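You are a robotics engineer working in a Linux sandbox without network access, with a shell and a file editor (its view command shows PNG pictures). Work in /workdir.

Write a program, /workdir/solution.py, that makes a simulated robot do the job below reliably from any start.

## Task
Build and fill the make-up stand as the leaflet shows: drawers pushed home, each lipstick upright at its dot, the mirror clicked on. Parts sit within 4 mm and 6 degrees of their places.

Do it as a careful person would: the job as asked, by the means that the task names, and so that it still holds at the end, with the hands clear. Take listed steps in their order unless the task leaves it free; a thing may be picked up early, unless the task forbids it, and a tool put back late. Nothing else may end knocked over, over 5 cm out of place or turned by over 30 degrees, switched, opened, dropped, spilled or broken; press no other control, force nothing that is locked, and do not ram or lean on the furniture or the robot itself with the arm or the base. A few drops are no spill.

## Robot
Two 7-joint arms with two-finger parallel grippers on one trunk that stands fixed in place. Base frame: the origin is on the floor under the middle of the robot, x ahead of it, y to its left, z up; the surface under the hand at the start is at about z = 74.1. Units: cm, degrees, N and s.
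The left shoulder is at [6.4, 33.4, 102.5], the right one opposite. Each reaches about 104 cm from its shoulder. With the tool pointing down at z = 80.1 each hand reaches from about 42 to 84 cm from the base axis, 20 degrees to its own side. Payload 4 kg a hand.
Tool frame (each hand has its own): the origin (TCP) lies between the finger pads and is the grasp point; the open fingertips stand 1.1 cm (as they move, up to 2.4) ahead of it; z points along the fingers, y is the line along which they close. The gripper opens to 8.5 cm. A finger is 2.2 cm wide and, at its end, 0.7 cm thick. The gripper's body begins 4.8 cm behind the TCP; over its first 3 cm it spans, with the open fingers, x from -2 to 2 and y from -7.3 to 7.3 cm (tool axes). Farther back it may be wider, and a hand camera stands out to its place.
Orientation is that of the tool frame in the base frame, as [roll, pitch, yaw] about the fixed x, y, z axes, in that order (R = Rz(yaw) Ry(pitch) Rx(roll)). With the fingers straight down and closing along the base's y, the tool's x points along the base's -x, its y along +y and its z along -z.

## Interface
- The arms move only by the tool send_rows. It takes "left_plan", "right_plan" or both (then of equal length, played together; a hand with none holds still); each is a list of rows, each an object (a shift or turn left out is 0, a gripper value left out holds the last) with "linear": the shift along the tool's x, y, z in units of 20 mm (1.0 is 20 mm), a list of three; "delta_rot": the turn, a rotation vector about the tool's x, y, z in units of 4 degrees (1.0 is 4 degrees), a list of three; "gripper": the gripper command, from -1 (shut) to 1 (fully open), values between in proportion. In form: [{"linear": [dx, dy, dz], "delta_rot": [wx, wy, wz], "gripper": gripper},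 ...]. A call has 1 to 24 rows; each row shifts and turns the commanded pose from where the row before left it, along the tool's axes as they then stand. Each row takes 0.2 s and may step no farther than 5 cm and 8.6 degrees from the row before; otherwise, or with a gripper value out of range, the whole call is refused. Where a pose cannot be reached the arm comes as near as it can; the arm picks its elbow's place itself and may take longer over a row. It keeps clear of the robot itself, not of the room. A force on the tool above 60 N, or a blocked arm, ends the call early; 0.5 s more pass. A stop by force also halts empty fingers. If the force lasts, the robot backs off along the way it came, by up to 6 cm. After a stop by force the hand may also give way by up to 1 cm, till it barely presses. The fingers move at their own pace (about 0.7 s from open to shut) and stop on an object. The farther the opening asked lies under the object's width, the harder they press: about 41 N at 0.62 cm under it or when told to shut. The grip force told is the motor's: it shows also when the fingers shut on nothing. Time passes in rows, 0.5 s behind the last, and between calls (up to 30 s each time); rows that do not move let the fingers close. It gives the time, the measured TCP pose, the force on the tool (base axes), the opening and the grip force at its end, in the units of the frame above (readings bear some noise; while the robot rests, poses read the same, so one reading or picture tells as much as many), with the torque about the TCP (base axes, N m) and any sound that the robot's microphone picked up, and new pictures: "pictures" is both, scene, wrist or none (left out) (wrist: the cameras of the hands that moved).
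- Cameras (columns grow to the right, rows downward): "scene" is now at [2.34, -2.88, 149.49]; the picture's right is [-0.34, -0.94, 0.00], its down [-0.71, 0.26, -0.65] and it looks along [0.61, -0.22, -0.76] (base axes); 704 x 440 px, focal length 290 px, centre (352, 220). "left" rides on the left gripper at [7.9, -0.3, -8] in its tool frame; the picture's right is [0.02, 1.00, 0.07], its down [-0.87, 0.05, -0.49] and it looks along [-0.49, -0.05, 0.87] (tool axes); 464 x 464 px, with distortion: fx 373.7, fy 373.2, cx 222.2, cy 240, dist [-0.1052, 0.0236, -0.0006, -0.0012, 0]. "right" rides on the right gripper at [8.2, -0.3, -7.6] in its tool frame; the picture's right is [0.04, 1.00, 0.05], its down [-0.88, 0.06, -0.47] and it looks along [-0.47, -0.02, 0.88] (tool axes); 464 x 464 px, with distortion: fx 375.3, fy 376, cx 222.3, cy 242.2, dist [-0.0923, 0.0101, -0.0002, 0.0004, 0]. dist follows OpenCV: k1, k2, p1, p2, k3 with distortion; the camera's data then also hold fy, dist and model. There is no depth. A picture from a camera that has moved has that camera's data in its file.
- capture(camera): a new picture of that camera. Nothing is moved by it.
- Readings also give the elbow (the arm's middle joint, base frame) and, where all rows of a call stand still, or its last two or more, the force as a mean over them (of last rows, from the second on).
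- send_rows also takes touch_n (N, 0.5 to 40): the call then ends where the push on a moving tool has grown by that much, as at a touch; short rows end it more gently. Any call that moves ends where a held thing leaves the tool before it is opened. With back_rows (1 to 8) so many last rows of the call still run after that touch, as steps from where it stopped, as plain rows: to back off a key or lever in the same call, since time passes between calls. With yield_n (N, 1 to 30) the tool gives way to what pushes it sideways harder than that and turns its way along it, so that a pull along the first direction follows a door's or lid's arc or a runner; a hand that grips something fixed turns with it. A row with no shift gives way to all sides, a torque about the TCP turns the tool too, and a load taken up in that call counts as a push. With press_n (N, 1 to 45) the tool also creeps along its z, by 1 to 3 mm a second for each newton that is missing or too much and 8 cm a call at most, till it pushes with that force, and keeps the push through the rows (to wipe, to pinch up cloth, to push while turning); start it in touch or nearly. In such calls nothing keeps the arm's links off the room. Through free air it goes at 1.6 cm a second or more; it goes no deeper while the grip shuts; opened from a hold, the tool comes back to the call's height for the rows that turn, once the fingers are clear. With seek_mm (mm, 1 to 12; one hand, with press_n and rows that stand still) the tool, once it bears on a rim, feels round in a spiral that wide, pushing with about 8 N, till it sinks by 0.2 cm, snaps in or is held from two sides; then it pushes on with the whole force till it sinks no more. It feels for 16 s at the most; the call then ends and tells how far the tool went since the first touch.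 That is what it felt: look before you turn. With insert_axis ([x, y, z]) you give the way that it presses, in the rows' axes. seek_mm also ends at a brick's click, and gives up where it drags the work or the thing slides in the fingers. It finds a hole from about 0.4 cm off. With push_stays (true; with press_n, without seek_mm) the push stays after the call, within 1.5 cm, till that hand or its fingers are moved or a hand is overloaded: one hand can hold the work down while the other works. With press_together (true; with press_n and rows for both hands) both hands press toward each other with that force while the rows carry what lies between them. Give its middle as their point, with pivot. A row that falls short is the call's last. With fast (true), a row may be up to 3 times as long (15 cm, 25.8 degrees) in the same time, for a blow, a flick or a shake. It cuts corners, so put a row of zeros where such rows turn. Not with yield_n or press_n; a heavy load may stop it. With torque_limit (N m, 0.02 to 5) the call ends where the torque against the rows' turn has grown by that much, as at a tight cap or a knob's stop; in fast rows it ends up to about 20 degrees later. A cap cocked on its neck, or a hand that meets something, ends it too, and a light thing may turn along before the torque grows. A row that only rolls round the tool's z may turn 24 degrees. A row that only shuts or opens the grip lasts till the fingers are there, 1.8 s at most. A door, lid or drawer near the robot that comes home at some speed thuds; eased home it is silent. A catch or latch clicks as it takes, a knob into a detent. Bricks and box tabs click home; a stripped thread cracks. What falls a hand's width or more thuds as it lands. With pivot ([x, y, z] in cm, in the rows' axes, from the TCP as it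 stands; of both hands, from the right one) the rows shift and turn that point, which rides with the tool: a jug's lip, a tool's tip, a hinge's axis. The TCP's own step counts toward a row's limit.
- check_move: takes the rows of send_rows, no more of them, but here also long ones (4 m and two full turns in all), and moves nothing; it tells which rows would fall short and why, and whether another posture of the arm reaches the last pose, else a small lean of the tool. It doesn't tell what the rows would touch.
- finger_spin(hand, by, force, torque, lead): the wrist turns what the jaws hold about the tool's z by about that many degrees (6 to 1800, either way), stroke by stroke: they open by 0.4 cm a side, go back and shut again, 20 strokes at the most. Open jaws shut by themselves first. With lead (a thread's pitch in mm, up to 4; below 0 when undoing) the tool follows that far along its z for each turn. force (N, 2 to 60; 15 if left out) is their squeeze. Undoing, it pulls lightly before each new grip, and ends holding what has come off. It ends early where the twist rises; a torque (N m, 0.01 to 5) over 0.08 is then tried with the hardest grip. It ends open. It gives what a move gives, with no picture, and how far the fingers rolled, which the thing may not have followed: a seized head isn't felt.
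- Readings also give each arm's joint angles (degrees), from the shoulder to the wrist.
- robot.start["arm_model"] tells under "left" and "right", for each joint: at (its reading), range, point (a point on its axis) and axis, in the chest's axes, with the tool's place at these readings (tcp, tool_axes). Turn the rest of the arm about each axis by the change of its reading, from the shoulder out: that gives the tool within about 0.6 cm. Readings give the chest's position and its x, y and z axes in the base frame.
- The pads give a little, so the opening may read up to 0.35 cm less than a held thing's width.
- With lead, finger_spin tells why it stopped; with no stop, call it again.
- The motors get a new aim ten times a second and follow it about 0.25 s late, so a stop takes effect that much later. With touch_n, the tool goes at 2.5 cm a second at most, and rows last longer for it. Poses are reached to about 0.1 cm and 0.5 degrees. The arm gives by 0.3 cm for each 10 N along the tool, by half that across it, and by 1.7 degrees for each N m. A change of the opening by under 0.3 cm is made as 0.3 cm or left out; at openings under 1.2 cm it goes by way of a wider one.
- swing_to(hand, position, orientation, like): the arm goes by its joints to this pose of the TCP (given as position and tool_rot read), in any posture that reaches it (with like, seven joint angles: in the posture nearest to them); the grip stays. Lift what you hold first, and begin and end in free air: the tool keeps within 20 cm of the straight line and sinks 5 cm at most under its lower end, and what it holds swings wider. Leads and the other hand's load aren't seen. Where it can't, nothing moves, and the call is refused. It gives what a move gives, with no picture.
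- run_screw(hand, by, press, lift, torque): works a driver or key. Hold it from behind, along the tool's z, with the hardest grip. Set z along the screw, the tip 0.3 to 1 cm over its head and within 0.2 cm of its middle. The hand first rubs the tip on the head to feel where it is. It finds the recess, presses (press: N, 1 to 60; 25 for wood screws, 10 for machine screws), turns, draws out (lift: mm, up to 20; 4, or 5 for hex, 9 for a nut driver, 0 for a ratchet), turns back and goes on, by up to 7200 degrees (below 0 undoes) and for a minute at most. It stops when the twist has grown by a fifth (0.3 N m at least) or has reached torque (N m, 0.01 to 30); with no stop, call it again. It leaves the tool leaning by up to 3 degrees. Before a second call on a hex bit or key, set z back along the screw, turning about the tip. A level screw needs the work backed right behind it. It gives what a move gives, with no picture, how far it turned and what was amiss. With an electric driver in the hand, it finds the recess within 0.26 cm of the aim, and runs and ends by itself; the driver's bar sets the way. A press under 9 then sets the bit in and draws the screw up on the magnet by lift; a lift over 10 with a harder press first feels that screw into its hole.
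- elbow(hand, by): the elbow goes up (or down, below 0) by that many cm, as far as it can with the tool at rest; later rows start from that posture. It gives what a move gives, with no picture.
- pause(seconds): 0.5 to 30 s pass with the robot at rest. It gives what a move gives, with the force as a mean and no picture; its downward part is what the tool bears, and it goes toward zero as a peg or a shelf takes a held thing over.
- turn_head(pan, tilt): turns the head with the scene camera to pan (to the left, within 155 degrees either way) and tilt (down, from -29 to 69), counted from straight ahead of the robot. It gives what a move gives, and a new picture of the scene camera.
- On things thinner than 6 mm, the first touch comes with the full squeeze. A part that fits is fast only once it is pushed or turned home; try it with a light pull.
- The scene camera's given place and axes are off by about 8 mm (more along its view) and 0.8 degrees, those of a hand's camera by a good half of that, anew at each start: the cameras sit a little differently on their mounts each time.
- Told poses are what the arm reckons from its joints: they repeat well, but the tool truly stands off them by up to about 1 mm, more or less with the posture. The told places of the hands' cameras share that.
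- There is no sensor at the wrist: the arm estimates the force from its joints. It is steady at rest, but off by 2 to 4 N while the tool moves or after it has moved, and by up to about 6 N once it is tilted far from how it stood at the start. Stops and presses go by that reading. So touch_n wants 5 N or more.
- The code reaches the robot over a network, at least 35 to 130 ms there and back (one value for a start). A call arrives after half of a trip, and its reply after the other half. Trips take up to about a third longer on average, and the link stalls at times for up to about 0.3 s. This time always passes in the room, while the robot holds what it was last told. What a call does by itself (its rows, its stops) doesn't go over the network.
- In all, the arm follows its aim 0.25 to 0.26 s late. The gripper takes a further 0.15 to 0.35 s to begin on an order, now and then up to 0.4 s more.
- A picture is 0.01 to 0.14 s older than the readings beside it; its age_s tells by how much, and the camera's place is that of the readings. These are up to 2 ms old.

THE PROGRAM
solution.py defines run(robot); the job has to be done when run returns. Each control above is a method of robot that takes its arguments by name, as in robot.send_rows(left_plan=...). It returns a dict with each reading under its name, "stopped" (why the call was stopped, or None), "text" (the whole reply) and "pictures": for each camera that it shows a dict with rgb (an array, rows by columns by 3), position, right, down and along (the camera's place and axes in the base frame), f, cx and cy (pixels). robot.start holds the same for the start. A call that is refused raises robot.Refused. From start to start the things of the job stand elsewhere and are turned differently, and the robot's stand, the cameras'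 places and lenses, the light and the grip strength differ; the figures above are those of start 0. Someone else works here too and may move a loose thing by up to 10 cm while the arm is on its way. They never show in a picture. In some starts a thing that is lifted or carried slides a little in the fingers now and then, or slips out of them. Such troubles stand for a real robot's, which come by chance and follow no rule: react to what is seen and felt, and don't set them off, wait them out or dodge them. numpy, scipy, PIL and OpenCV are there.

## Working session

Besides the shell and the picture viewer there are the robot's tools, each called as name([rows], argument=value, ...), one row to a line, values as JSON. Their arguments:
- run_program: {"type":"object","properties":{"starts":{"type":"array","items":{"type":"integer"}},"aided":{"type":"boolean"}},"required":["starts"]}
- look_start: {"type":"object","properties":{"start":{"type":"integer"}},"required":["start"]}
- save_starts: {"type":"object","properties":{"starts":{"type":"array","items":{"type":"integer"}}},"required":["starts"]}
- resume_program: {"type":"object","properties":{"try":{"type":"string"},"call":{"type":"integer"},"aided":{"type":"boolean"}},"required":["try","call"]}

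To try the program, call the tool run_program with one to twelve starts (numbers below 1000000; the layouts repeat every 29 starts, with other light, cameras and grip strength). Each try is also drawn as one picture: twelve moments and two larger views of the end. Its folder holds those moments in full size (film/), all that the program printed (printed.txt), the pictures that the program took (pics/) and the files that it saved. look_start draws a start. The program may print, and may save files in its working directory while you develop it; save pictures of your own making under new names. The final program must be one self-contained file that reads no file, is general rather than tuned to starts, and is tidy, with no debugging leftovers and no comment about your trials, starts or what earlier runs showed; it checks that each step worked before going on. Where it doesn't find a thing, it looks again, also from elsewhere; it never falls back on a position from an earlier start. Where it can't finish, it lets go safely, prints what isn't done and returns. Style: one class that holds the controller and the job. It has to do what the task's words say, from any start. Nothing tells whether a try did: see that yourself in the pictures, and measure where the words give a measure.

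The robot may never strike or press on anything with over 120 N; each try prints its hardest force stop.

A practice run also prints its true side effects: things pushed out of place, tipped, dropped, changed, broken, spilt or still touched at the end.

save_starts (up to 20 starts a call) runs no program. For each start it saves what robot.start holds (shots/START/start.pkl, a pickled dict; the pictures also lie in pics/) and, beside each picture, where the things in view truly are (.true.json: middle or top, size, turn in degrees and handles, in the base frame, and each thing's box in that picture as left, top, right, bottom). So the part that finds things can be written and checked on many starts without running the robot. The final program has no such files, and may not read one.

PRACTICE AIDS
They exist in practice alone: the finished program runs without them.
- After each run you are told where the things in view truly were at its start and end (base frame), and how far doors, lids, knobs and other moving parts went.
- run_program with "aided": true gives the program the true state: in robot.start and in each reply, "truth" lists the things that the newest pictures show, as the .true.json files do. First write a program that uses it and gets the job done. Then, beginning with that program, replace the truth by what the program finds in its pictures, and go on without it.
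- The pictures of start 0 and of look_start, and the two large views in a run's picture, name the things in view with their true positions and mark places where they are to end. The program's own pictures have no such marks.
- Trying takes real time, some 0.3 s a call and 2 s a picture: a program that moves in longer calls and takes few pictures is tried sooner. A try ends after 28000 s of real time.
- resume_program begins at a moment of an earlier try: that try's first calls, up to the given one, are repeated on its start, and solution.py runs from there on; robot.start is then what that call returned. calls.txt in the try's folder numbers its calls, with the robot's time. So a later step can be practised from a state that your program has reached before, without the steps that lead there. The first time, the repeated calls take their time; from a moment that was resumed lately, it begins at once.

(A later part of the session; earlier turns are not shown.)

```bash
cd /workdir && cat src/a_geo.py src/b_shape.py src/c_parts.py
```

```text
"""Builds and fills the make-up stand. Lengths are in cm, angles in degrees, poses are 4 x 4 matrices."""
import contextlib
import functools
import heapq
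import itertools
from types import SimpleNamespace as Record

import cv2
import numpy as np
from scipy.optimize import linear_sum_assignment
from scipy.spatial import KDTree
from scipy.spatial.transform import Rotation

# ---------------------------------------------------------------- poses

X, Y, Z = np.eye(3)
norm = np.linalg.norm


def pose(place=(0, 0, 0), axes=np.eye(3)):
    result = np.eye(4)
    result[:3, :3], result[:3, 3] = axes, place
    return result


def shift(x=0., y=0., z=0.):
    return pose((x, y, z))


def turn(axis, angle=1.):
    return pose(axes=cv2.Rodrigues(np.radians(angle) * np.asarray(axis, float))[0])


def inverse(frame):
    return pose(-frame[:3, 3] @ frame[:3, :3], frame[:3, :3].T)


def apply(frame, points):
    return np.asarray(points) @ frame[:3, :3].T + frame[:3, 3]


def rotation_vector(frame):
    return Rotation.from_matrix(frame[:3, :3]).as_rotvec(degrees=True)


def nudged(frame, step):
    """The frame shifted by step[:3] and turned by step[3:6], in its own axes."""
    return frame @ pose(step[:3]) @ turn(step[3:6])


def difference(start, end):
    """The step for which nudged(start, step) is end."""
    between = inverse(start) @ end
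    return np.r_[between[:3, 3], rotation_vector(between)]


def apart(first, second):
    """Distance and angle between two poses."""
    step = difference(first, second)
    return norm(step[:3]), norm(step[3:])


def levelled(frame, z):
    return shift(frame[0, 3], frame[1, 3], z) @ turn(Z, heading(frame[:, 0]))


def unit(vectors):
    return vectors / np.maximum(norm(vectors, axis=-1, keepdims=True), 1e-9)


def wrapped(angle, period=360.):
    return (angle + period / 2) % period - period / 2


def heading(vector):
    return np.degrees(np.arctan2(vector[1], vector[0]))


def angle_between(first, second):
    return np.degrees(np.arctan2(norm(np.cross(first, second)), np.dot(first, second)))


def aligning(start, end):
    """The smallest turn that takes one direction into another."""
    return turn(unit(np.cross(start, end)), angle_between(start, end))


# ---------------------------------------------------------------- arms

SIDES = {'left': 1, 'right': -1}
OTHER = {'left': 'right', 'right': 'left'}
UPPER_ARM, FOREARM, WRIST_TO_TCP = 42.08, 31.44, 30.95
FINGERS_DOWN = turn(X, 180)


def shoulder(hand):
    return np.array([6., 33. * SIDES[hand], 102.5])


def arm_links(hand, tools, swivel=0.):
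    """Upper arm, forearm and elbow axis for an array of tool poses, with the elbow swivelled from straight up."""
    reach = tools[:, :3, 3] - WRIST_TO_TCP * tools[:, :3, 2] - shoulder(hand)
    length = np.clip(norm(reach, axis=1, keepdims=True), 15, UPPER_ARM + FOREARM - 1e-3)
    ahead = unit(reach)
    across = unit(np.cross(Z, ahead))
    up = np.cos(np.radians(swivel)) * np.cross(ahead, across) + np.sin(np.radians(swivel)) * across
    along = (UPPER_ARM ** 2 - FOREARM ** 2 + length ** 2) / (2 * length)
    upper = along * ahead + np.sqrt(UPPER_ARM ** 2 - along ** 2) * up
    return upper, length * ahead - upper, np.cross(up, ahead)


def posture(hand, tools, swivel=0.):
    """Joint angles for an array of tool poses."""
    tools = np.asarray(tools)
    *links, hinge = arm_links(hand, tools, swivel)
    upper, lower = (np.stack([np.cross(hinge, link), hinge, link], axis=2) for link in map(unit, links))
    wrist = lower.transpose(0, 2, 1) @ tools[:, :3, :3] * [-1, -1, 1]

    def ball_joint(m):
        return [np.arctan2(m[:, 1, 2], m[:, 0, 2]), np.arccos(np.clip(m[:, 2, 2], -1, 1)),
                np.arctan2(m[:, 2, 1], -m[:, 2, 0])]

    bend = np.arccos(np.clip((upper[:, :, 2] * lower[:, :, 2]).sum(1), -1, 1))
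    side = SIDES[hand]
    return np.degrees(ball_joint(upper) + [bend] + ball_joint(wrist)).T * [-side, 1, side, 1, side, 1, side]


def arm_balls(hand, tools):
    """Balls (x, y, z, radius) that enclose an arm at each of the tool poses."""
    tools = np.asarray(tools)
    upper, lower, _ = arm_links(hand, tools)
    balls = [((tools @ [x, 0, z, 1])[:, :3], radius)
             for x, z, radius in ((0, -1, 5.5), (0, -7, 7.5), (8, -9.5, 3), (1.5, -15, 7.5), (0, -23, 5.5))]
    balls += [(shoulder(hand) + upper + share * lower, 6) for share in (.25, .5, .75, 1)]
    balls += [(shoulder(hand) + share * upper, 7) for share in (.5, .75, 1)]
    return np.vstack([np.c_[centres, np.full(len(tools), radius)] for centres, radius in balls])


def ball_gap(first, second):
    return (norm(first[:, None, :3] - second[:, :3], axis=2) - first[:, None, 3] - second[:, 3]).min()


def drawn_in(hand, tool):
    """The tool pose, shifted level toward the shoulder where the arm would be overstretched."""
    reach = tool[:3, 3] - WRIST_TO_TCP * tool[:3, 2] - shoulder(hand)
    excess = norm(reach[:2]) - np.sqrt(max(70.5 ** 2 - reach[2] ** 2, 0))
    return pose(-max(excess, 0) * unit(reach * [1, 1, 0])) @ tool


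def ease(hand, tools):
    """Degrees to spare at each tool pose, to the joints' ends, a straight wrist and an upright upper arm; the elbow may stray."""
    q = np.array([posture(hand, tools, swivel) for swivel in (0, -25, 25)]).transpose(2, 0, 1)
    ends = np.minimum(112 - q[5], 166 - abs(q[6])) - [[0], [5], [5]]
    wrist = np.minimum(2 * (q[5] - 8), 170 - abs(q[4]))
    upper_arm = 12 + 2 * q[1, 0] * np.sign(100 - abs(q[0, 0]))
    return np.min([q[3, 0] - 22, 138 - q[3, 0], ends.max(0), wrist.min(0), upper_arm], axis=0)


def rows_through(poses, **more):
    return [{'linear': (step[:3] / 2).tolist(), 'delta_rot': (step[3:] / 4).tolist(), **more}
            for step in map(difference, poses, poses[1:])]


def route(hand, stops, roll):
    """Poses through the stops in small steps; the tool spins the way round that the last joint, now at roll, allows."""
    def steps(start, end, extra_spin):
        swing = rotation_vector(aligning(start[:3, 2], end[:3, 2]))
        spin = heading((inverse(turn(swing) @ start) @ end)[:, 0]) + extra_spin
        count = int(np.ceil(max(norm(end[:3, 3] - start[:3, 3]) / 4.5, np.hypot(spin, norm(swing)) / 8.2) - 1e-3))
        return [pose(start[:3, 3] * (1 - t) + end[:3, 3] * t, (turn(swing, t) @ start @ turn(Z, spin * t))[:3, :3])
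                for t in np.arange(1, count + 1) / max(count, 1)]

    path = stops[:1]
    for first, second in zip(stops, stops[1:]):
        rolls = np.unwrap(np.r_[roll, posture(hand, path + steps(first, second, 0))[:, 6]], period=360)
        path = path + steps(first, second, -360 * SIDES[hand] * round(rolls[-1] / 360))
    return path[1:] + stops[-1:] * 2


# ---------------------------------------------------------------- shapes
# A shape is made of solids (boxes and rods), which block the hand and the view, and of the edges that a camera sees.

EDGE_STEP, SKIN_STEP = .35, .6


def spaced(low, high, step):
    return np.linspace(low, high, int((high - low) / step + .87) + 1)


def line(start, end, faces=((0, 0, 0), (0, 0, 0)), step=EDGE_STEP):
    """A straight edge; faces holds the normals of the faces that meet there, times their widths."""
    start, end = np.array(start, float), np.array(end, float)
    count = int(norm(end - start) / step + .37) or 1
    return [('edge', np.r_[start + t * (end - start), unit(end - start), faces[0], faces[1], 0])
            for t in (np.arange(count) + .7) / (count + .4)]


def ring(centre, radius, axes=(X, Y)):
    count = int(10 + 9 * radius + .37)
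    angles = np.arange(count) * 2 * np.pi / count
    return [('edge', np.r_[centre + radius * (c * axes[0] + s * axes[1]), c * axes[1] - s * axes[0], np.zeros(7)])
            for c, s in zip(np.cos(angles), np.sin(angles))]


def rim(x, y, z, half_x, half_y):
    corners = [(x + a * half_x, y + b * half_y, z) for a, b in ((-1, -1), (1, -1), (1, 1), (-1, 1), (-1, -1))]
    return sum((line(*pair) for pair in zip(corners, corners[1:])), [])


def flanks(x, y, heights, radii):
    """The outline of a round upright body, which lies wherever the camera's rays graze it."""
    return [('edge', np.r_[x, y, z, Z, np.zeros(6), side * radius])
            for z, radius in np.broadcast(heights, radii) for side in (-1, 1)]


def box(xs, ys, zs, colour, edged=True):
    """A box between limits; a single number means plus and minus that much."""
    limits = np.array([(-span, span) if np.isscalar(span) else sorted(span) for span in (xs, ys, zs)], float)
    centre, half = limits.mean(1), np.ptp(limits, axis=1) / 2
    items = [('solid', pose(centre), half, False, colour)]
    for axis, a, b in itertools.product(range(3) if edged else (), (-1, 1), (-1, 1)):
        along, first, second = np.roll(np.eye(3), -axis, 0) * [[1], [a], [b]]
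        middle = centre + (first + second) * half
        items += line(middle - along * half, middle + along * half,
                      (first * 2 * abs(second @ half), second * 2 * abs(first @ half)))
    return items


def rod(x, y, zs, radius, colour, edged=True):
    items = [('solid', shift(x, y, np.mean(zs)), np.array([radius, radius, np.ptp(zs) / 2]), True, colour)]
    return items + (flanks(x, y, spaced(zs[0] + .25, zs[1] - .25, EDGE_STEP), radius) if edged else [])


def skin_of(half, is_round):
    """Points on a solid's surface, each with its normal."""
    rows = []
    if is_round:
        for radius in spaced(0, half[0], SKIN_STEP):
            for angle in spaced(0, 2 * np.pi, SKIN_STEP / max(radius, .1))[1:]:
                out = np.array([np.cos(angle), np.sin(angle), 0])
                if radius < half[0]:
                    rows += [np.r_[radius * out + side * half[2] * Z, side * Z] for side in (-1, 1)]
                else:
                    rows += [np.r_[radius * out + z * Z, out] for z in spaced(-half[2], half[2], SKIN_STEP)]
        return np.array(rows)
    grid = np.stack(np.meshgrid(*[spaced(-h, h, min(SKIN_STEP, h)) for h in half]), -1).reshape(-1, 3)
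    outside = abs(grid) > half - 1e-6
    grid, outside = grid[outside.any(1)], outside[outside.any(1)]
    return np.c_[grid, np.eye(3)[(outside / half).argmax(1)] * np.sign(grid)]


def shape(items, skin=True):
    frames, halves, rounds, colours = map(np.array, zip(*[item[1:] for item in items if item[0] == 'solid']))
    edges = np.array([item[1] for item in items if item[0] == 'edge']).reshape(-1, 13)
    result = Record(frames=frames, halves=halves, rounds=rounds, points=edges[:, :3], tangents=edges[:, 3:6],
                    faces=edges[:, 6:12].reshape(-1, 2, 3), radii=edges[:, 12])
    octagon = np.array([(np.cos(angle), np.sin(angle), z) for angle in np.arange(8) * np.pi / 4 for z in (-1, 1)])
    result.corners = np.array([apply(frame, half * (octagon if is_round else octagon.round()))
                               for frame, half, is_round in zip(frames, halves, rounds)])
    result.low, result.high = result.corners.min((0, 1)), result.corners.max((0, 1))
    result.centre, result.radius = (result.low + result.high) / 2, norm(result.high - result.low) / 2
    if skin:
        skins = [skin_of(*solid) for solid in zip(result.halves, rounds)]
        points = np.vstack([apply(frame, rows[:, :3]) for frame, rows in zip(frames, skins)])
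        normals = np.vstack([rows[:, 3:] @ frame[:3, :3].T for frame, rows in zip(frames, skins)])
        bare = distance_to(result, points + .05 * normals) > .02
        result.skin, result.normals = points[bare], normals[bare]
        result.colours = np.repeat(colours, [len(rows) for rows in skins])[bare]
    return result


def rescale(body, factor):
    body.radius *= factor
    for lengths in (body.frames[:, :3, 3], body.halves, body.points, body.radii, body.low, body.high, body.centre,
                    body.corners, body.skin):
        lengths *= factor


def in_solids(body, points):
    return (points[None] - body.frames[:, None, :3, 3]) @ body.frames[:, :3, :3]


def distance_to(body, points):
    """Signed distance from points in a shape's frame to its solids."""
    local = in_solids(body, points)
    over = abs(local) - body.halves[:, None]
    rods = body.rounds
    over[rods, :, 0] = np.hypot(local[rods, :, 0], local[rods, :, 1]) - body.halves[rods, None, 0]
    over[rods, :, 1] = -99
    a, b, c = over.transpose(2, 0, 1)
    outside = np.sqrt(np.maximum(a, 0) ** 2 + np.maximum(b, 0) ** 2 + np.maximum(c, 0) ** 2)
    return (outside + np.minimum(np.maximum(np.maximum(a, b), c), 0)).min(0)


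def hidden_by(body, eye, points, grow):
    """Which points a shape hides from an eye, all in the shape's frame."""
    start = in_solids(body, eye[None])
    ray = in_solids(body, points) - start + 1e-9
    half = body.halves[:, None] + grow
    first, second = (-half - start) / ray, (half - start) / ray
    enter, leave = np.minimum(first, second), np.maximum(first, second)
    rods = body.rounds
    a, b = (ray[rods, :, :2] ** 2).sum(2), (ray[rods, :, :2] * start[rods, :, :2]).sum(2)
    root = np.sqrt(np.maximum(b * b - a * ((start[rods, :, :2] ** 2).sum(2) - half[rods, :, 0] ** 2), 0))
    enter[rods, :, :2], leave[rods, :, :2] = ((-b - root) / a)[..., None], ((-b + root) / a)[..., None]
    return (np.maximum(enter.max(2), 3 / norm(points - eye, axis=1)) < np.minimum(leave.min(2), 1)).any(0)


def gap_to(body, frame, points, enough):
    """The distance from a placed shape to the nearest of the points, counted up to what is enough."""
    local = (points - frame[:3, 3]) @ frame[:3, :3]
    for axis in range(3):
        local = local[abs(local[:, axis] - body.centre[axis]) < body.high[axis] - body.centre[axis] + enough]
    return distance_to(body, local).min(initial=enough)


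def plan_gaps(frames, points, area):
    """The distances, seen from above, from a rectangle at each of the frames to each of the points."""
    frames = np.asarray(frames)
    local = (points - frames[:, None, :2, 3]) @ frames[:, :2, :2]
    return np.hypot(*(np.maximum(abs(local[..., i] - (low + high) / 2) - (high - low) / 2, 0) for i, (low, high) in enumerate(area)))


def excluding(items, others):
    return [item for item in items if all(item is not other for other in others)]


def thing(name, body, frame=None, hand=None):
    """A shape at a pose; the pose is in the tool frame while a hand carries it."""
    return Record(name=name, shape=body, pose=frame, hand=hand, sunk=0., stays=False, place=None)


# ---------------------------------------------------------------- the parts
# Each part's frame lies at the middle of its foot, as the part sits in the stand: x along the stand, y to its rear.
# The sizes are nominal; the kit's true scale is measured in the pictures.

SLOTS = (-11.8, 0., 11.8)
HOLES = (-9., -5.4, -1.8, 1.8, 5.4, 9.)
CUPS = {'powder brush': (-10., 10.), 'shadow brush': (-5.6, 5.6)}
BAYS = (-5.9, 5.9)
FOOTPRINT = np.array([(-13.2, 13.2), (-7.5, 7.5)])
FORECOURT = np.array([(-11.3, 11.3), (-21.6, -7.5)])  # where the drawers are led in
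ROUND = 24  # the number of ways round in which a round part is tried
DEEP_GRIP = 2.7  # how low an upright is held to slide the base by it
SHADES = ('ruby', 'rose', 'coral', 'plum', 'cocoa', 'onyx')
SLOT_Y, GROOVE_Y, DRAWER_Y, HOLE_Y, DOT_Y, CUP_Y = .1, 6.55, .2, .1, -1.68, 5.2
BASE_TOP, TAB, STOREY, DECK_TOP, HOLE_FLOOR, HOLDER_TOP, CUP_TOP, POST_TOP, PIN = 1.4, .8, 5.8, .9, 1.3, 2.9, 3.7, 7., 1.25


def base_items():
    items = box(13.2, 7.5, (.22, BASE_TOP), 'wood') + box(12.4, 6.7, (0, .22), '', False)
    return items + rim(0, GROOVE_Y, BASE_TOP, 12.05, .335) + sum((rim(x, SLOT_Y, BASE_TOP, .44, 2.55) for x in SLOTS), [])


def upright_items():
    items = [item for item in box(.4, 6, (TAB, TAB + STOREY), 'wood') if item[0] == 'solid' or abs(item[1][1]) > 2.5]
    return items + [item for item in box(.38, 2.48, (.05, 7.3), 'wood')
                    if item[0] == 'solid' or not TAB < item[1][2] < TAB + STOREY]


def deck_items():
    items = box(13.2, (-6.6, 7.4), (0, DECK_TOP), 'wood') + box(10.8, (-2.4, 1.8), (DECK_TOP, HOLDER_TOP), 'white')
    items += box(1.18, (CUP_Y - 1.18, CUP_Y + 1.18), (DECK_TOP, CUP_TOP), 'brass') + rim(0, CUP_Y, CUP_TOP, .64, .64)
    for x in SLOTS[::2]:
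        items += rim(x, 0, DECK_TOP, .44, 2.55)
    for x in HOLES:
        items += ring((x, HOLE_Y, HOLDER_TOP), 1.) + ring((x, DOT_Y, HOLDER_TOP), .47)
    for x in sum(CUPS.values(), ()):
        items += rod(x, CUP_Y, (DECK_TOP, CUP_TOP), .9, 'brass')
    return items


def drawer_items():
    items = [item for item in box(5.35, 6, (0, 5.45), 'pink') if item[0] == 'edge'] + rim(0, 0, 5.45, 4.96, 5.61)
    for side in (-1, 1):
        items += box((4.96 * side, 5.35 * side), 6, (0, 5.45), 'pink', False)
        items += box(5.35, (5.61 * side, 6 * side), (0, 5.45), 'pink', False)
    return items + box(5.35, 6, (0, .4), 'pink', False) + box(.75, (-7.95, -6), (2.05, 4.1), 'brass')


def lipstick_items(shade):
    items = rod(0, 0, (0, 2.55), .94, 'brass') + rod(0, 0, (2.55, 7.1), .94, shade)
    return items + ring(.05 * Z, .92) + ring(2.55 * Z, .94) + ring(7.08 * Z, .92)


def brush_items(handle, head, heights, radii):
    items = rod(0, 0, (0, 7.5), .6, handle) + rod(0, 0, (7.5, 9.5), .6, 'brass') + ring(.05 * Z, .58) + ring(7.5 * Z, .6)
    for low, high, radius in zip(heights, heights[1:], radii):
        items += rod(0, 0, (low, high), radius, head, False)
    return items


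def mirror_items():
    disc = shift(z=5.65) @ turn(X, 90)
    items = [('solid', disc, np.array([4, 4, .42]), True, 'brass'), ('solid', disc, np.array([3.7, 3.7, .6]), True, '')]
    for radius, y in ((4, -.42), (4, .42), (3.7, -.6), (3.7, .6)):
        items += ring((0, y, 5.65), radius, (X, Z))
    return items + rod(0, 0, (0, 1.7), .86, 'brass') + ring(.05 * Z, .84)


def leaflet_items():
    """The board, with the wooden patches of its two boldest drawings."""
    patches = ((6.1, 18.4), (1.7, 3.5)), ((6.1, 18.4), (5.4, 7.7)), ((-5, -1), (2.4, 4))
    return box(20.9, (0, .2), (0, 29.7), '') + sum((box(xs, (-.06, 0), zs, 'wood', False) for xs, zs in patches), [])


def grips(width, closing, xs, ys, zs, cost=0., leans=range(-60, 61, 10), reach=1.):
    """Ways to hold a part: the fingers close along an axis, lean about it and reach so far past one of the points."""
    return [Record(width=width, closing=closing, point=np.array(point, float), lean=lean, flip=flip, reach=reach,
                   cost=cost + .6 * norm(np.abs(point) - np.abs([xs[0], ys[0], zs[0]])),
                   axes=aligning(Y, closing) @ turn(Y, lean) @ FINGERS_DOWN @ turn(Z, flip))
            for point in itertools.product(xs, ys, zs) for flip in (0, 180) for lean in leans]


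def low_grips(width, closing, xs, ys, zs, height, downs=(-90, 90)):
    """Grips for a fallen part, whose points lie at that height above the table; at the leans in downs the tool points down."""
    return [grip for down in downs for tilt in (0, -15, 15, -30, 30) for slope in [np.radians(abs(tilt))]
            for grip in grips(width, closing, xs, ys, zs, 8 + .15 * abs(tilt) / height, [down + tilt],
                              (.95 * height - .14 - 1.1 * np.sin(slope)) / np.cos(slope))]


def tipped(axis, *angles):
    return [turn(axis, angle) for angle in angles]


PUSHES = grips(0, X, [0], [-13], [3.5], leans=range(-30, 61, 15)) + grips(0, Y, [0], [-13], [3], 2, range(-45, 46, 15))


def all_kinds():
    """Each kind of thing: how many ways round it looks the same, its grips, the depth of its seat, the ways in which it
    may fall, and how high it stands at first and how deep in its holder."""
    def kind(items, symmetry, holds=(), depth=0., falls=tipped(X, 25, 50, 72, 90, 108), stance=pose(), sunk=0.):
        return Record(shape=shape(items), symmetry=symmetry, stance=stance, sunk=sunk, depth=depth, falls=falls,
                      turns=np.array([turn(Z, 360 * i / symmetry) for i in range(symmetry)]),
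                      grips=[grip for grip in holds if symmetry == 1 or grip.closing[2] or not grip.flip])

    raised, cup, leaning = shift(z=.38), CUP_TOP - DECK_TOP, (0, 18, 36, 54, 72, 90)
    upright = (grips(.8, X, [0], [0, -2, 2, -4.6, 4.6], [5.2, 6.2]) + grips(.8, X, [0], [0], [6.95], 4)
               + grips(.8, X, [0], [0], [DEEP_GRIP], 8) + grips(.8, X, [0], [0], [7.7], 30)
               + low_grips(STOREY, Z, [0], [-4.2, 4.2], [TAB + STOREY / 2], .4))
    panel = grips(.6, Y, [-2.5, 2.5, -5, 5, -8, 8], [0], [4.4, 5.5]) + low_grips(6.47, Z, [0, -4, 4, -8, 8], [0], [3.27], .3, [0])
    deck = (grips(4.2, Y, [0, -2.8, 2.8, -7, 7], [-.3], [2.3]) + grips(4.2, Y, [0, -2.8, 2.8, -7, 7], [-.3], [2.7], 4)
            + grips(2.36, X, [0], [CUP_Y], [2.7, 3.1], 1, range(-65, 66, 5)))
    drawer = (grips(.39, Y, [-2.4, 2.4], [-5.8], [4]) + grips(.39, Y, [0], [5.8], [4], 3)
              + grips(.39, X, [-5.15, 5.15], [-3.5], [4], 9) + grips(1.5, X, [0], [-7.4, -7.9], [3.1], 6, range(-30, 211, 15))
              + grips(2.05, Z, [0], [-7.4], [3.08], 9, range(-90, 91, 30)))
    brush = grips(1.2, Y, [0], [0], [7, 6, 8, 4.5]) + low_grips(1.2, Y, [0], [0], [7, 3.5], .6)
    post = grips(1.2, Y, [0], [0], [5.4]) + low_grips(1.2, Y, [0], [0], [5.4, 2], .6)
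    mirror = grips(1.2, Y, [0], [0], [6.7]) + low_grips(1.72, X, [0], [0], [.2], .86)
    lipstick = grips(1.88, Y, [0], [0], [5.3]) + low_grips(1.88, Y, [0], [0], [5.3, 1.8], .94)
    return {
        'base': kind(base_items(), 1, falls=()),
        'upright': kind(upright_items(), 2, upright, TAB, tipped(Y, *leaning), raised, 1.2),
        'back panel': kind(box(12, .3, (.03, 6.5), 'white'), 2, panel, TAB, tipped(X, *leaning), raised),
        'deck': kind(deck_items(), 1, deck, TAB, ()),
        'drawer': kind(drawer_items(), 1, drawer, falls=tipped(X, -90, -15, 15, 180) + tipped(Y, -90, -15, 15, 90)),
        'powder brush': kind(brush_items('ebony', 'sable', (9.5, 10.6, 12.8, 13.4), (.9, 1.3, .9)),
                             ROUND, brush, cup, stance=raised, sunk=2.3),
        'shadow brush': kind(brush_items('teal', 'cream', (9.5, 11.1, 11.8), (.55, .35)), ROUND, brush, cup, stance=raised, sunk=2.3),
        'post': kind(box(.6, .6, (0, POST_TOP), 'brass') + rod(0, 0, (POST_TOP, POST_TOP + PIN), .29, 'brass'),
                     4, post, cup, stance=raised, sunk=2.3),
        'mirror': kind(mirror_items(), 2, mirror, PIN, tipped(X, 20, 45, 70, 90, 105), shift(z=.9)),
        'leaflet': kind(leaflet_items(), 1, falls=(), stance=turn(X, -30)),
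        **{shade + ' lipstick': kind(lipstick_items(shade), ROUND, lipstick, HOLDER_TOP - HOLE_FLOOR) for shade in SHADES}}


def resting(body, turned):
    """The pose in which a shape, so turned, lies on the floor of its frame."""
    corners = apply(turned, body.corners)
    return shift(*-apply(turned, body.centre)[:2], -corners[..., 2].min()) @ turned


def seat_of(place):
    return place.host.part.pose @ place.seat


def fingertip(opening):
    """How far the fingertips stand ahead of the TCP."""
    return np.sqrt(5.749 ** 2 - (opening / 2 - .57) ** 2) - 3.3


@functools.lru_cache(maxsize=None)
def hand_shape(opening, skin=False):
    gap, tip = opening / 2, fingertip(opening)
    boxes = [(2, 6.3 + gap / 4, (-9.8, -4.75)), ((-5.4, -3), 1.5, (-12.3, -8.2)),
             ((6.4, 9.9), 1.7, (-11.6, -7.6)), ((3, 8), 1.7, (-14, -10.5)), ((3.8, 7.6), 4.7, (-17, -14))]
    items = rod(0, 0, (-14, -8.5), 3.9, '', False) + rod(0, 0, (-36, -14), 4.9, '', False)
    for side in (-1, 1):
        def span(inner, outer):
            return side * inner, side * min(outer, 7.4)

        boxes += [(1.1, span(gap, gap + .7), (tip - 3.75, tip)), (.8, span(gap + .1, gap + 1.25), (tip - 4.2, tip - .65)),
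                  (1.35, span(gap + .1, gap + 3), (tip - 5.8, tip - 4.2)),
                  (1.95, span(gap + .1, gap + 1.4), (tip - 5.8, tip - 4.4)),
                  (1.95, span(.7 * gap + .2, gap + 4.4), (-4.75, tip - 5.6))]
        for x, y in ((1.103, .156), (1.103, .664), (-1.088, .005)):
            items += line((x, side * (gap + y), tip - 3.4), (x, side * (gap + y), tip - .5), step=.2)
        items += line((-.7, side * gap, tip + .01), (.7, side * gap, tip + .01), step=.15)
        for x, z in ((1.06, tip - .272), (1.1, tip - 3.732)):
            items += line((x, side * (gap + .18), z), (x, side * (gap + .6), z), step=.05)
    return shape(items + sum((box(*limits, '', False) for limits in boxes), []), skin)
```

```bash
cd /workdir && cat src/d_edge.py src/e_find.py
```

```text
# ---------------------------------------------------------------- fitting shapes to the edges in pictures

def told_camera(picture):
    axes = np.array([picture['right'], picture['down'], picture['along']]).T
    return pose(picture['position'], Rotation.from_matrix(axes).as_matrix())


def make_view(name, picture, mount, tools, hands):
    """A picture with all that is needed to place it; mount and error are the corrections to its told pose."""
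    return Record(name=name, told=told_camera(picture), mount=mount, tools=tools, hands=hands,
                  rgb=picture['rgb'],  #D
                  error=Record(pose=pose()), centre=np.array([picture['cx'], picture['cy']]) - .5,
                  focal=np.array([picture['f'], picture.get('fy', picture['f'])]), lens=picture.get('dist', [0] * 5),
                  smooth=cv2.GaussianBlur(picture['rgb'].astype(np.float32), (0, 0), .7), tones=None)


def camera_of(view, subject=None):
    """The camera's pose; the arm's error plays no part for what rides on the camera's own hand."""
    frame = view.told @ view.mount.pose
    return frame if subject is not None and subject.hand == view.name else frame @ view.error.pose


def placed(subject, view):
    return view.tools[subject.hand] @ subject.pose if subject.hand else subject.pose


def project(view, camera, points):
    local = (points - camera[:3, 3]) @ camera[:3, :3]
    depth = np.maximum(local[..., 2], 1e-3)
    x, y = local[..., 0] / depth, local[..., 1] / depth
    k1, k2, p1, p2, k3 = view.lens
    r = np.minimum(x * x + y * y, 1.6)
    gain = 1 + r * (k1 + r * (k2 + r * k3)) + np.clip(2 * (p1 * y + p2 * x), -.02, .02)
    return np.stack([x * gain + p2 * r, y * gain + p1 * r], -1) * view.focal + view.centre


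def inside(view, pixels, border=3):
    return ((pixels > border) & (pixels < np.array(view.smooth.shape[1::-1]) - 1 - border)).all(-1)


def sample(image, pixels):
    grid = np.clip(pixels, -9, 9999).astype(np.float32)
    values = cv2.remap(image, grid.reshape(len(grid), -1, 2), None, cv2.INTER_LINEAR, borderMode=cv2.BORDER_REPLICATE)
    return values.reshape(pixels.shape[:-1] + image.shape[2:])


def unhidden(eye, points, blockers):
    """Which points an eye sees past the blockers, given as (shape, pose, margin)."""
    seen, rays = np.ones(len(points), bool), unit(points - eye)
    for body, frame, margin in blockers:
        towards = apply(frame, body.centre) - eye
        near = seen & (towards @ towards - (rays @ towards) ** 2 < body.radius ** 2)
        if near.any():
            back = inverse(frame)
            seen[near] = ~hidden_by(body, apply(back, eye), apply(back, points[near]), margin)
    return seen


def visible(view, points, things, subject=None):
    camera = camera_of(view, subject)
    seen = inside(view, project(view, camera, points))
    if seen.any():
        blockers = [(item, -.04) for item in things] + [(hand, .12) for hand in view.hands if hand is not subject]
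        seen[seen] = unhidden(camera[:3, 3], points[seen], [(item.shape, placed(item, view), m) for item, m in blockers])
    return seen


def sighting(view, subject, others):
    """The edge points of a thing that a view should show."""
    body, frame = subject.shape, placed(subject, view)
    to_eye = apply(inverse(frame), camera_of(view, subject)[:3, 3]) - body.points
    level = to_eye * [1, 1, 0]
    lean = np.minimum(abs(body.radii) / (norm(level, axis=1) + 1e-9), 1)[:, None]
    points = (body.points + abs(body.radii)[:, None] * lean * unit(level)
              + body.radii[:, None] * np.sqrt(1 - lean ** 2) * np.cross(Z, unit(level)))
    pixels_per_cm = view.focal[0] / norm(to_eye, axis=1)
    widths = (body.faces @ unit(to_eye)[:, :, None])[..., 0].min(1) * pixels_per_cm
    crease = widths > 0
    spacing = EDGE_STEP * pixels_per_cm * norm(np.cross(body.tangents, unit(to_eye)), axis=1)
    keep = ~(crease & (widths < 3)) & (lean[:, 0] < .7) & ((points[:, 2] > subject.sunk) | (subject.sunk == 0))
    keep &= visible(view, apply(frame, points), [subject] + excluding(others, [subject]), subject)
    weights = np.where(crease, .5, 1) * np.minimum(spacing / 4, 1)
    return Record(view=view, subject=subject, points=points[keep], tangents=body.tangents[keep], weights=weights[keep])


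def sightings(views, subjects, others=()):
    found = [sighting(view, subject, others) for view in views for subject in subjects]
    return [seen for seen in found if len(seen.points) > 3]


def riding(seen, carrier):
    """A sighting as a part of another thing, to which its subject is fixed."""
    seat = inverse(carrier.pose) @ seen.subject.pose
    return Record(view=seen.view, subject=carrier, points=apply(seat, seen.points), tangents=seen.tangents @ seat[:3, :3].T,
                  weights=seen.weights)


def finger_sightings(views):
    return [sighting(view, view.hands[0], ()) for view in views]


def scan(seen, reach):
    """Samples how strong the picture's edges are across each edge point, in half pixels to either side."""
    view = seen.view
    frame, camera = placed(seen.subject, view), camera_of(view, seen.subject)
    seen.world = apply(frame, seen.points)
    pixels = project(view, camera, seen.world + .01 * np.array([0 * X, X, Y, Z])[:, None])
    seen.pixels, slopes = pixels[0], (pixels[1:] - pixels[0]) / .01
    along = unit(np.einsum('ink,ni->nk', slopes, seen.tangents @ frame[:3, :3].T))
    seen.across = along[:, ::-1] * [1, -1]
    seen.gain = np.einsum('ink,nk->ni', slopes, seen.across)
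    steps = np.arange(-2 * reach - 1, 2 * reach + 2) / 2
    track = seen.pixels[:, None] + steps[:, None] * seen.across[:, None]
    colours = sum(sample(view.smooth, track + side * along[:, None]) for side in (-1.3, 0, 1.3)) / 3
    seen.contrast = cv2.GaussianBlur(norm(colours[:, 2:] - colours[:, :-2], axis=2), (5, 1), .9)


def match(seen, tolerance):
    """Finds the offset, in pixels, from each edge point to the picture's edge that suits it best."""
    reach = int(2.5 * tolerance + 2)
    scan(seen, reach)
    before, here, after = seen.contrast[:, :-2], seen.contrast[:, 1:-1], seen.contrast[:, 2:]
    peak = (here >= before) & (here > after)
    offsets = (np.arange(1 - 2 * reach, 2 * reach) + (before - after) / np.minimum(2 * (before + after) - 4 * here, -1e-6)) / 2
    strength = peak * here ** 2 / (here ** 2 + 6. ** 2)
    best = (strength * here ** .3 * np.exp(-.5 * np.minimum((offsets / tolerance) ** 2, 50))).argmax(1)[:, None]
    seen.strength = np.take_along_axis(strength, best, 1)[:, 0]
    seen.offsets = np.take_along_axis(offsets * peak, best, 1)[:, 0]


def leverage(seen, frame):
    """Pixels that each edge point moves for a step of the given frame."""
    moments = np.cross(seen.world - frame[:3, 3], seen.gain)
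    return np.c_[seen.gain @ frame[:3, :3], np.radians(moments) @ frame[:3, :3]]


def normal_equations(all_seen, free, tolerance, extra=None, extras=0):
    """Least-squares terms of the matched edges; free lists (record, spread of its six steps, expected pose)."""
    slots = {id(record): 6 * i + np.arange(6) for i, (record, _, _) in enumerate(free)}
    prior = np.r_[np.concatenate([np.maximum(spread, 1e-4) for _, spread, _ in free]) ** -2, np.ones(extras)]
    matrix = np.diag(prior)
    vector = prior * np.r_[np.concatenate([difference(r.pose, expected) for r, _, expected in free]), np.zeros(extras)]
    for seen in all_seen:
        match(seen, tolerance)
        view, subject = seen.view, seen.subject
        by_camera = -leverage(seen, camera_of(view, subject))
        movers = [(subject, leverage(seen, placed(subject, view))), (view.mount, by_camera)]
        movers += [(view.error, by_camera)] if subject.hand != view.name else []
        blocks = [(slots[id(record)], block) for record, block in movers if id(record) in slots]
        blocks += [(6 * len(free) + np.arange(extras), extra(seen))] if extras else []
        columns, jacobian = np.concatenate([b[0] for b in blocks]), np.hstack([b[1] for b in blocks])
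        weights = seen.weights * seen.strength / (1 + (seen.offsets / tolerance) ** 2) ** 2 / tolerance ** 2
        matrix[np.ix_(columns, columns)] += jacobian.T * weights @ jacobian
        vector[columns] += jacobian.T @ (weights * seen.offsets)
    return matrix, vector


def adjust(all_seen, free, tolerances=(2.5, 1.5, 1., .8, .8), extra=None, extras=0):
    """Moves the free poses until the edges agree; returns the last step and its covariance."""
    for tolerance in tolerances:
        matrix, vector = normal_equations(all_seen, free, tolerance, extra, extras)
        step = np.linalg.solve(matrix, vector)
        for i, (record, _, _) in enumerate(free):
            record.pose = nudged(record.pose, step[6 * i:])
    return step, np.linalg.inv(matrix)


def search(all_seen, record, spread, moves):
    """Moves a pose to where most edges are met, anywhere within its spread; moves gives the pixels per step."""
    if not all_seen:
        return
    spread, rows = np.asarray(spread, float), []
    for seen in all_seen:
        scan(seen, 1)
    typical = np.concatenate([norm(moves(seen) * spread, axis=1) for seen in all_seen])
    reach, stride = int(np.clip(3 * np.percentile(typical, 90), 4, 70)), 1 + len(typical) // 350
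    for seen in all_seen:
        scan(seen, reach)
        rows.append(np.c_[moves(seen), seen.weights[:, None] * seen.contrast / (seen.contrast + 15)][::stride])
    rows = np.vstack(rows).astype(np.float32)
    levers, profiles = rows[:, :6], np.pad(rows[:, 6:], ((0, 0), (1, 1)))
    starts = np.arange(len(rows)) * profiles.shape[1] + 2 * reach + 1
    random = np.random.default_rng(0)
    best = np.zeros((1, 6))
    for width, count in ((1.1, 4000), (.35, 2000), (.15, 1500), (.06, 1000)):
        blurred = cv2.GaussianBlur(profiles, (0, 1), max(.25 * width * np.median(typical), .6), sigmaY=.01).ravel()
        steps = np.vstack([best, best[np.arange(count) % len(best)] + width * random.normal(size=(count, 6))])
        offsets = np.rint((2 * steps * spread).astype(np.float32) @ levers.T).astype(np.int32)
        scores = blurred[starts + np.clip(offsets, -2 * reach - 1, 2 * reach + 1)].sum(1)
        scores *= 1 - .004 * (steps ** 2 @ (spread > 0))
        best = steps[np.argsort(-scores)[:count // 60]]
    record.pose = nudged(record.pose, best[0] * spread)


def support(all_seen):
    """How well the pictures show the expected edges, those along each axis counting alike, and how much should be in sight."""
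    met, total = np.zeros((2, 3))
    for seen in all_seen:
        match(seen, 1.)
        weights = seen.weights[:, None] * seen.tangents ** 2
        met += seen.strength * np.exp(-.5 * (seen.offsets / 1.2) ** 2) @ weights
        total += weights.sum(0)
    return np.cbrt(np.prod((met + 6 * met.sum() / max(total.sum(), 1e-9)) / (total + 6))), total.sum()


def fit(subject, views, spread, others=(), wide=True):
    """Fits a thing's pose to the views; returns its support, the amount in sight and the pose's covariance."""
    free = [(subject, np.asarray(spread, float), subject.pose)]
    all_seen = sightings(views, [subject], others)
    if wide and all_seen:
        search(all_seen, subject, spread, lambda seen: leverage(seen, placed(subject, seen.view)))
        adjust(all_seen, free, (2.,))
        all_seen = sightings(views, [subject], others)
    _, covariance = adjust(all_seen, free, (1.5, 1., .8, .8))
    return Record(covariance=covariance, **dict(zip(('support', 'amount'), support(all_seen))))


# ---------------------------------------------------------------- finding things by their colours
# A colour is told against the table's: log ratios of red to green and of green to blue, and log brightness.

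COLOURS = {  # name: (middle, spread)
    'table': ((0, 0, -.1), (.07, .08, .25)), 'white': ((.03, .05, .45), (.08, .1, .17)),
    'dark': ((.28, .22, -.6), (.13, .12, .35)), 'pale': ((.2, .45, .42), (.12, .14, .2)),
    'wood': ((.25, .52, 0), (.14, .22, .5)), 'brass': ((.25, .62, -.3), (.15, .27, .5)),
    'gleam': ((.26, .7, -.3), (.15, .27, .5)), 'ebony': ((.19, .15, -1.22), (.14, .15, .3)),
    'pink': ((.42, .01, .15), (.14, .09, .35)), 'sable': ((.3, .23, -.26), (.1, .1, .3)),
    'cream': ((.14, .21, .22), (.1, .1, .3)), 'teal': ((-.7, .03, -.55), (.3, .14, .35)),
    'ruby': ((1.22, -.15, 0), (.33, .24, .35)), 'rose': ((.48, -.17, .18), (.14, .1, .35)),
    'coral': ((.61, .49, .25), (.15, .2, .3)), 'plum': ((.49, -.57, -.32), (.2, .2, .35)),
    'cocoa': ((.43, .26, -.49), (.14, .13, .3)), 'onyx': ((.04, .02, -1.15), (.14, .14, .3))}
CELL = .4
GRID_ORIGIN, GRID_CELLS = np.array([20., -90.]), (248, 464)


def cells_of(points):
    return tuple(np.clip(np.rint((points[:, :2] - GRID_ORIGIN) / CELL), 0, np.array(GRID_CELLS) - 1).astype(int).T)


def table_colour(views, height):
    """The commonest colour that one camera sees at the table's height, as log RGB."""
    points = np.stack(np.meshgrid(np.arange(50., 90), np.arange(-45., 50), height), -1).reshape(-1, 3)
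    logs = np.log(4 + np.vstack([sample(view.smooth, project(view, camera_of(view), points))[visible(view, points, [])]
                                 for view in views]))
    hues = logs - logs.mean(1, keepdims=True)
    alike = max((norm(hues - hue, axis=1) < .05 for hue in hues[::len(hues) // 200 + 1]), key=np.sum)
    return hues[alike].mean(0) + np.median(logs[alike].mean(1))


def uncovered(view, things):
    """A mask of the pixels that show neither a hand nor one of the things."""
    mask, camera = np.ones(view.smooth.shape[:2], np.uint8), camera_of(view)
    for blocker in list(things) + view.hands:
        corners = apply(placed(blocker, view), blocker.shape.corners)
        for pixels in project(view, camera, corners[apply(inverse(camera), corners)[..., 2].min(1) > 1]):
            cv2.fillConvexPoly(mask, cv2.convexHull(np.clip(pixels, -3000, 3000).astype(np.int32)), 0)
    return cv2.erode(mask, np.ones((3, 3)))


def tones(view):
    """A view's colours against the table's, with the fall of the light over the picture taken out."""
    if view.tones is None:
        red, green, blue = cv2.split(np.log(view.smooth + 4) - view.mount.table.astype(np.float32))
        level = np.maximum(np.maximum(red, green), blue)
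        bare = (np.hypot(red - green, green - blue) < .1) * (abs(level) < .8) * uncovered(view, [])
        sums = cv2.GaussianBlur(cv2.resize(np.dstack([bare * level, bare]), (29, 29), interpolation=cv2.INTER_AREA), (0, 0), 3)
        level -= cv2.resize(sums[..., 0] / (sums[..., 1] + .03), level.shape[::-1])
        view.tones = np.dstack([red - green, green - blue, level])
    return view.tones


def likeness(values, colour):
    """How surely each of the tones is that colour, rather than the table's, a rival's or some other."""
    def closeness(name):
        middle, spread = np.float32(COLOURS[name])
        return np.exp(-.5 * np.minimum((values - middle) ** 2 @ spread ** -2, 50))

    rivals = SHADES if colour in SHADES else ('gleam', 'dark') if colour == 'gleam' else (colour,)
    return closeness(colour) / (sum(map(closeness, rivals)) + closeness('table') + .02)


def layer_maker(views, known, height, area=1, doubt=.6):
    """Returns a function that maps, over an area of the table, where all views show a colour at a height above it."""
    masks = [uncovered(view, known) for view in views]
    knots = GRID_ORIGIN + CELL * (8 * np.stack(np.indices(np.array(GRID_CELLS) // 8), -1) + 3.5)

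    @functools.lru_cache(maxsize=None)
    def pictures(colour):
        return [np.dstack([np.uint8(255 * likeness(tones(view), colour)) * mask, 255 * mask])
                for view, mask in zip(views, masks)]

    @functools.lru_cache(maxsize=None)
    def layer(colour, z):
        points = np.dstack([knots, np.full(knots.shape[:2], height + z)])
        grids = [np.clip(project(view, camera_of(view), points), -9999, 9999).astype(np.float32) for view in views]
        sums = sum(np.float32(cv2.remap(picture, cv2.resize(grid, GRID_CELLS[::-1]), None, cv2.INTER_LINEAR))
                   for grid, picture in zip(grids, pictures(colour)))
        return area * sums[..., 0] / (sums[..., 1] + 255 * doubt)

    return layer


def table_area(views, height):
    """The cells that lie on the table top."""
    bare = np.uint8(layer_maker(views, [], height, doubt=.05)('table', 0) > .42)
    bare = cv2.morphologyEx(bare, cv2.MORPH_OPEN, np.ones((7, 7)))
    count, labels, stats, _ = cv2.connectedComponentsWithStats(bare)
    patches = [label for label in range(1, count) if stats[label, cv2.CC_STAT_AREA] > .15 * bare.sum()]
    return cv2.fillConvexPoly(0 * bare, cv2.convexHull(cv2.findNonZero(np.uint8(np.isin(labels, patches)))), 1)


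def spread_out(points, count):
    """So many of the points that lie far from each other."""
    chosen, distances = [], np.full(len(points), np.inf)
    for _ in range(min(count, len(points))):
        chosen.append(distances.argmax())
        distances = np.minimum(distances, norm(points - points[chosen[-1]], axis=1))
    return points[chosen]


def marks_of(body, stance, sunk):
    """Weighted points at which a shape so standing shows each of its colours, and points beside it where it doesn't."""
    points, normals = apply(stance, body.skin), body.normals @ stance[:3, :3].T
    looks = np.select([(body.colours == 'wood') & (normals[:, 2] > .7), body.colours == 'brass'], ['pale', 'gleam'], body.colours)
    usable = (looks != '') & (body.skin[:, 2] >= sunk) & (normals[:, 2] > np.where(np.isin(looks, ('wood', 'white')), .4, -.4))
    colours, counts = np.unique(looks[usable], return_counts=True)
    marks = []
    for colour, share in zip(colours, np.sqrt(counts) / np.sqrt(counts).sum()):
        own = usable & (looks == colour)
        beside = np.vstack([points[own] + apply(turn(Z, angle), X) for angle in range(0, 360, 45)])
        beside = beside[KDTree(points[own, :2]).query(beside[:, :2])[0] > .9]
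        for places, weight in (((points - .2 * normals)[own], share), (beside, -.8 * share)):
            places = spread_out(places, int(40 * share) + 1)
            marks += [Record(place=place, colour=colour, weight=np.float32(weight / len(places))) for place in places]
    return marks


def proposals(marks, period, layer, area):
    """Yields the level poses in an area at which the marks are met best, each with its score."""
    places = np.array([mark.place for mark in marks])
    rows, columns = np.nonzero(area)
    corner = np.array([rows.min(), columns.min()])
    area = area[corner[0]:rows.max() + 1, corner[1]:columns.max() + 1]
    yaws = np.arange(0, period, min(15., 45 / norm(places[:, :2], axis=1).max()))
    scores = np.zeros((len(yaws),) + area.shape, np.float32)
    turns = np.array([turn(Z, yaw)[:2, :3] for yaw in yaws])
    for mark in marks:
        padded = mark.weight * np.pad(layer(mark.colour, round(mark.place[2] / .7) * .7), 90)
        for score, (i, j) in zip(scores, np.rint(turns @ mark.place / CELL).astype(int) + corner + 90):
            score += padded[i:i + area.shape[0], j:j + area.shape[1]]
    scores *= area
    while True:
        k, i, j = np.unravel_index(scores.argmax(), scores.shape)
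        yield scores[k, i, j], shift(*(GRID_ORIGIN + CELL * (corner + (i, j)))) @ turn(Z, yaws[k])
        scores[abs(wrapped(yaws - yaws[k], period)) < 25, max(i - 4, 0):i + 5, max(j - 4, 0):j + 5] = 0


def colour_match(subject, views, others):
    """How well the views show each of a thing's colours where it should be; a colour out of sight counts as doubtful."""
    body = subject.shape
    _, labels, counts = np.unique(body.colours, return_inverse=True, return_counts=True)
    picks = np.flatnonzero(~np.isin(body.colours, ('', 'white')) & (body.skin[:, 2] >= subject.sunk)
                           & (np.random.default_rng(0).random(len(labels)) < 250 / counts[labels]))
    found = {colour: [.2] for colour in body.colours[picks]}
    for view in views if found else ():
        frame, camera = placed(subject, view), camera_of(view, subject)
        points = apply(frame, body.skin[picks])
        seen = (body.normals[picks] @ frame[:3, :3].T * unit(camera[:3, 3] - points)).sum(1) > .3
        seen &= visible(view, points, [subject] + excluding(others, [subject]), subject)
        for colour in set(body.colours[picks][seen]):
            pixels = project(view, camera, points[seen & (body.colours[picks] == colour)])
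            found[colour].extend(likeness(sample(tones(view), pixels), colour))
    return np.prod([np.mean(values) ** (1 / len(found)) for values in found.values()]) if found else .72
```

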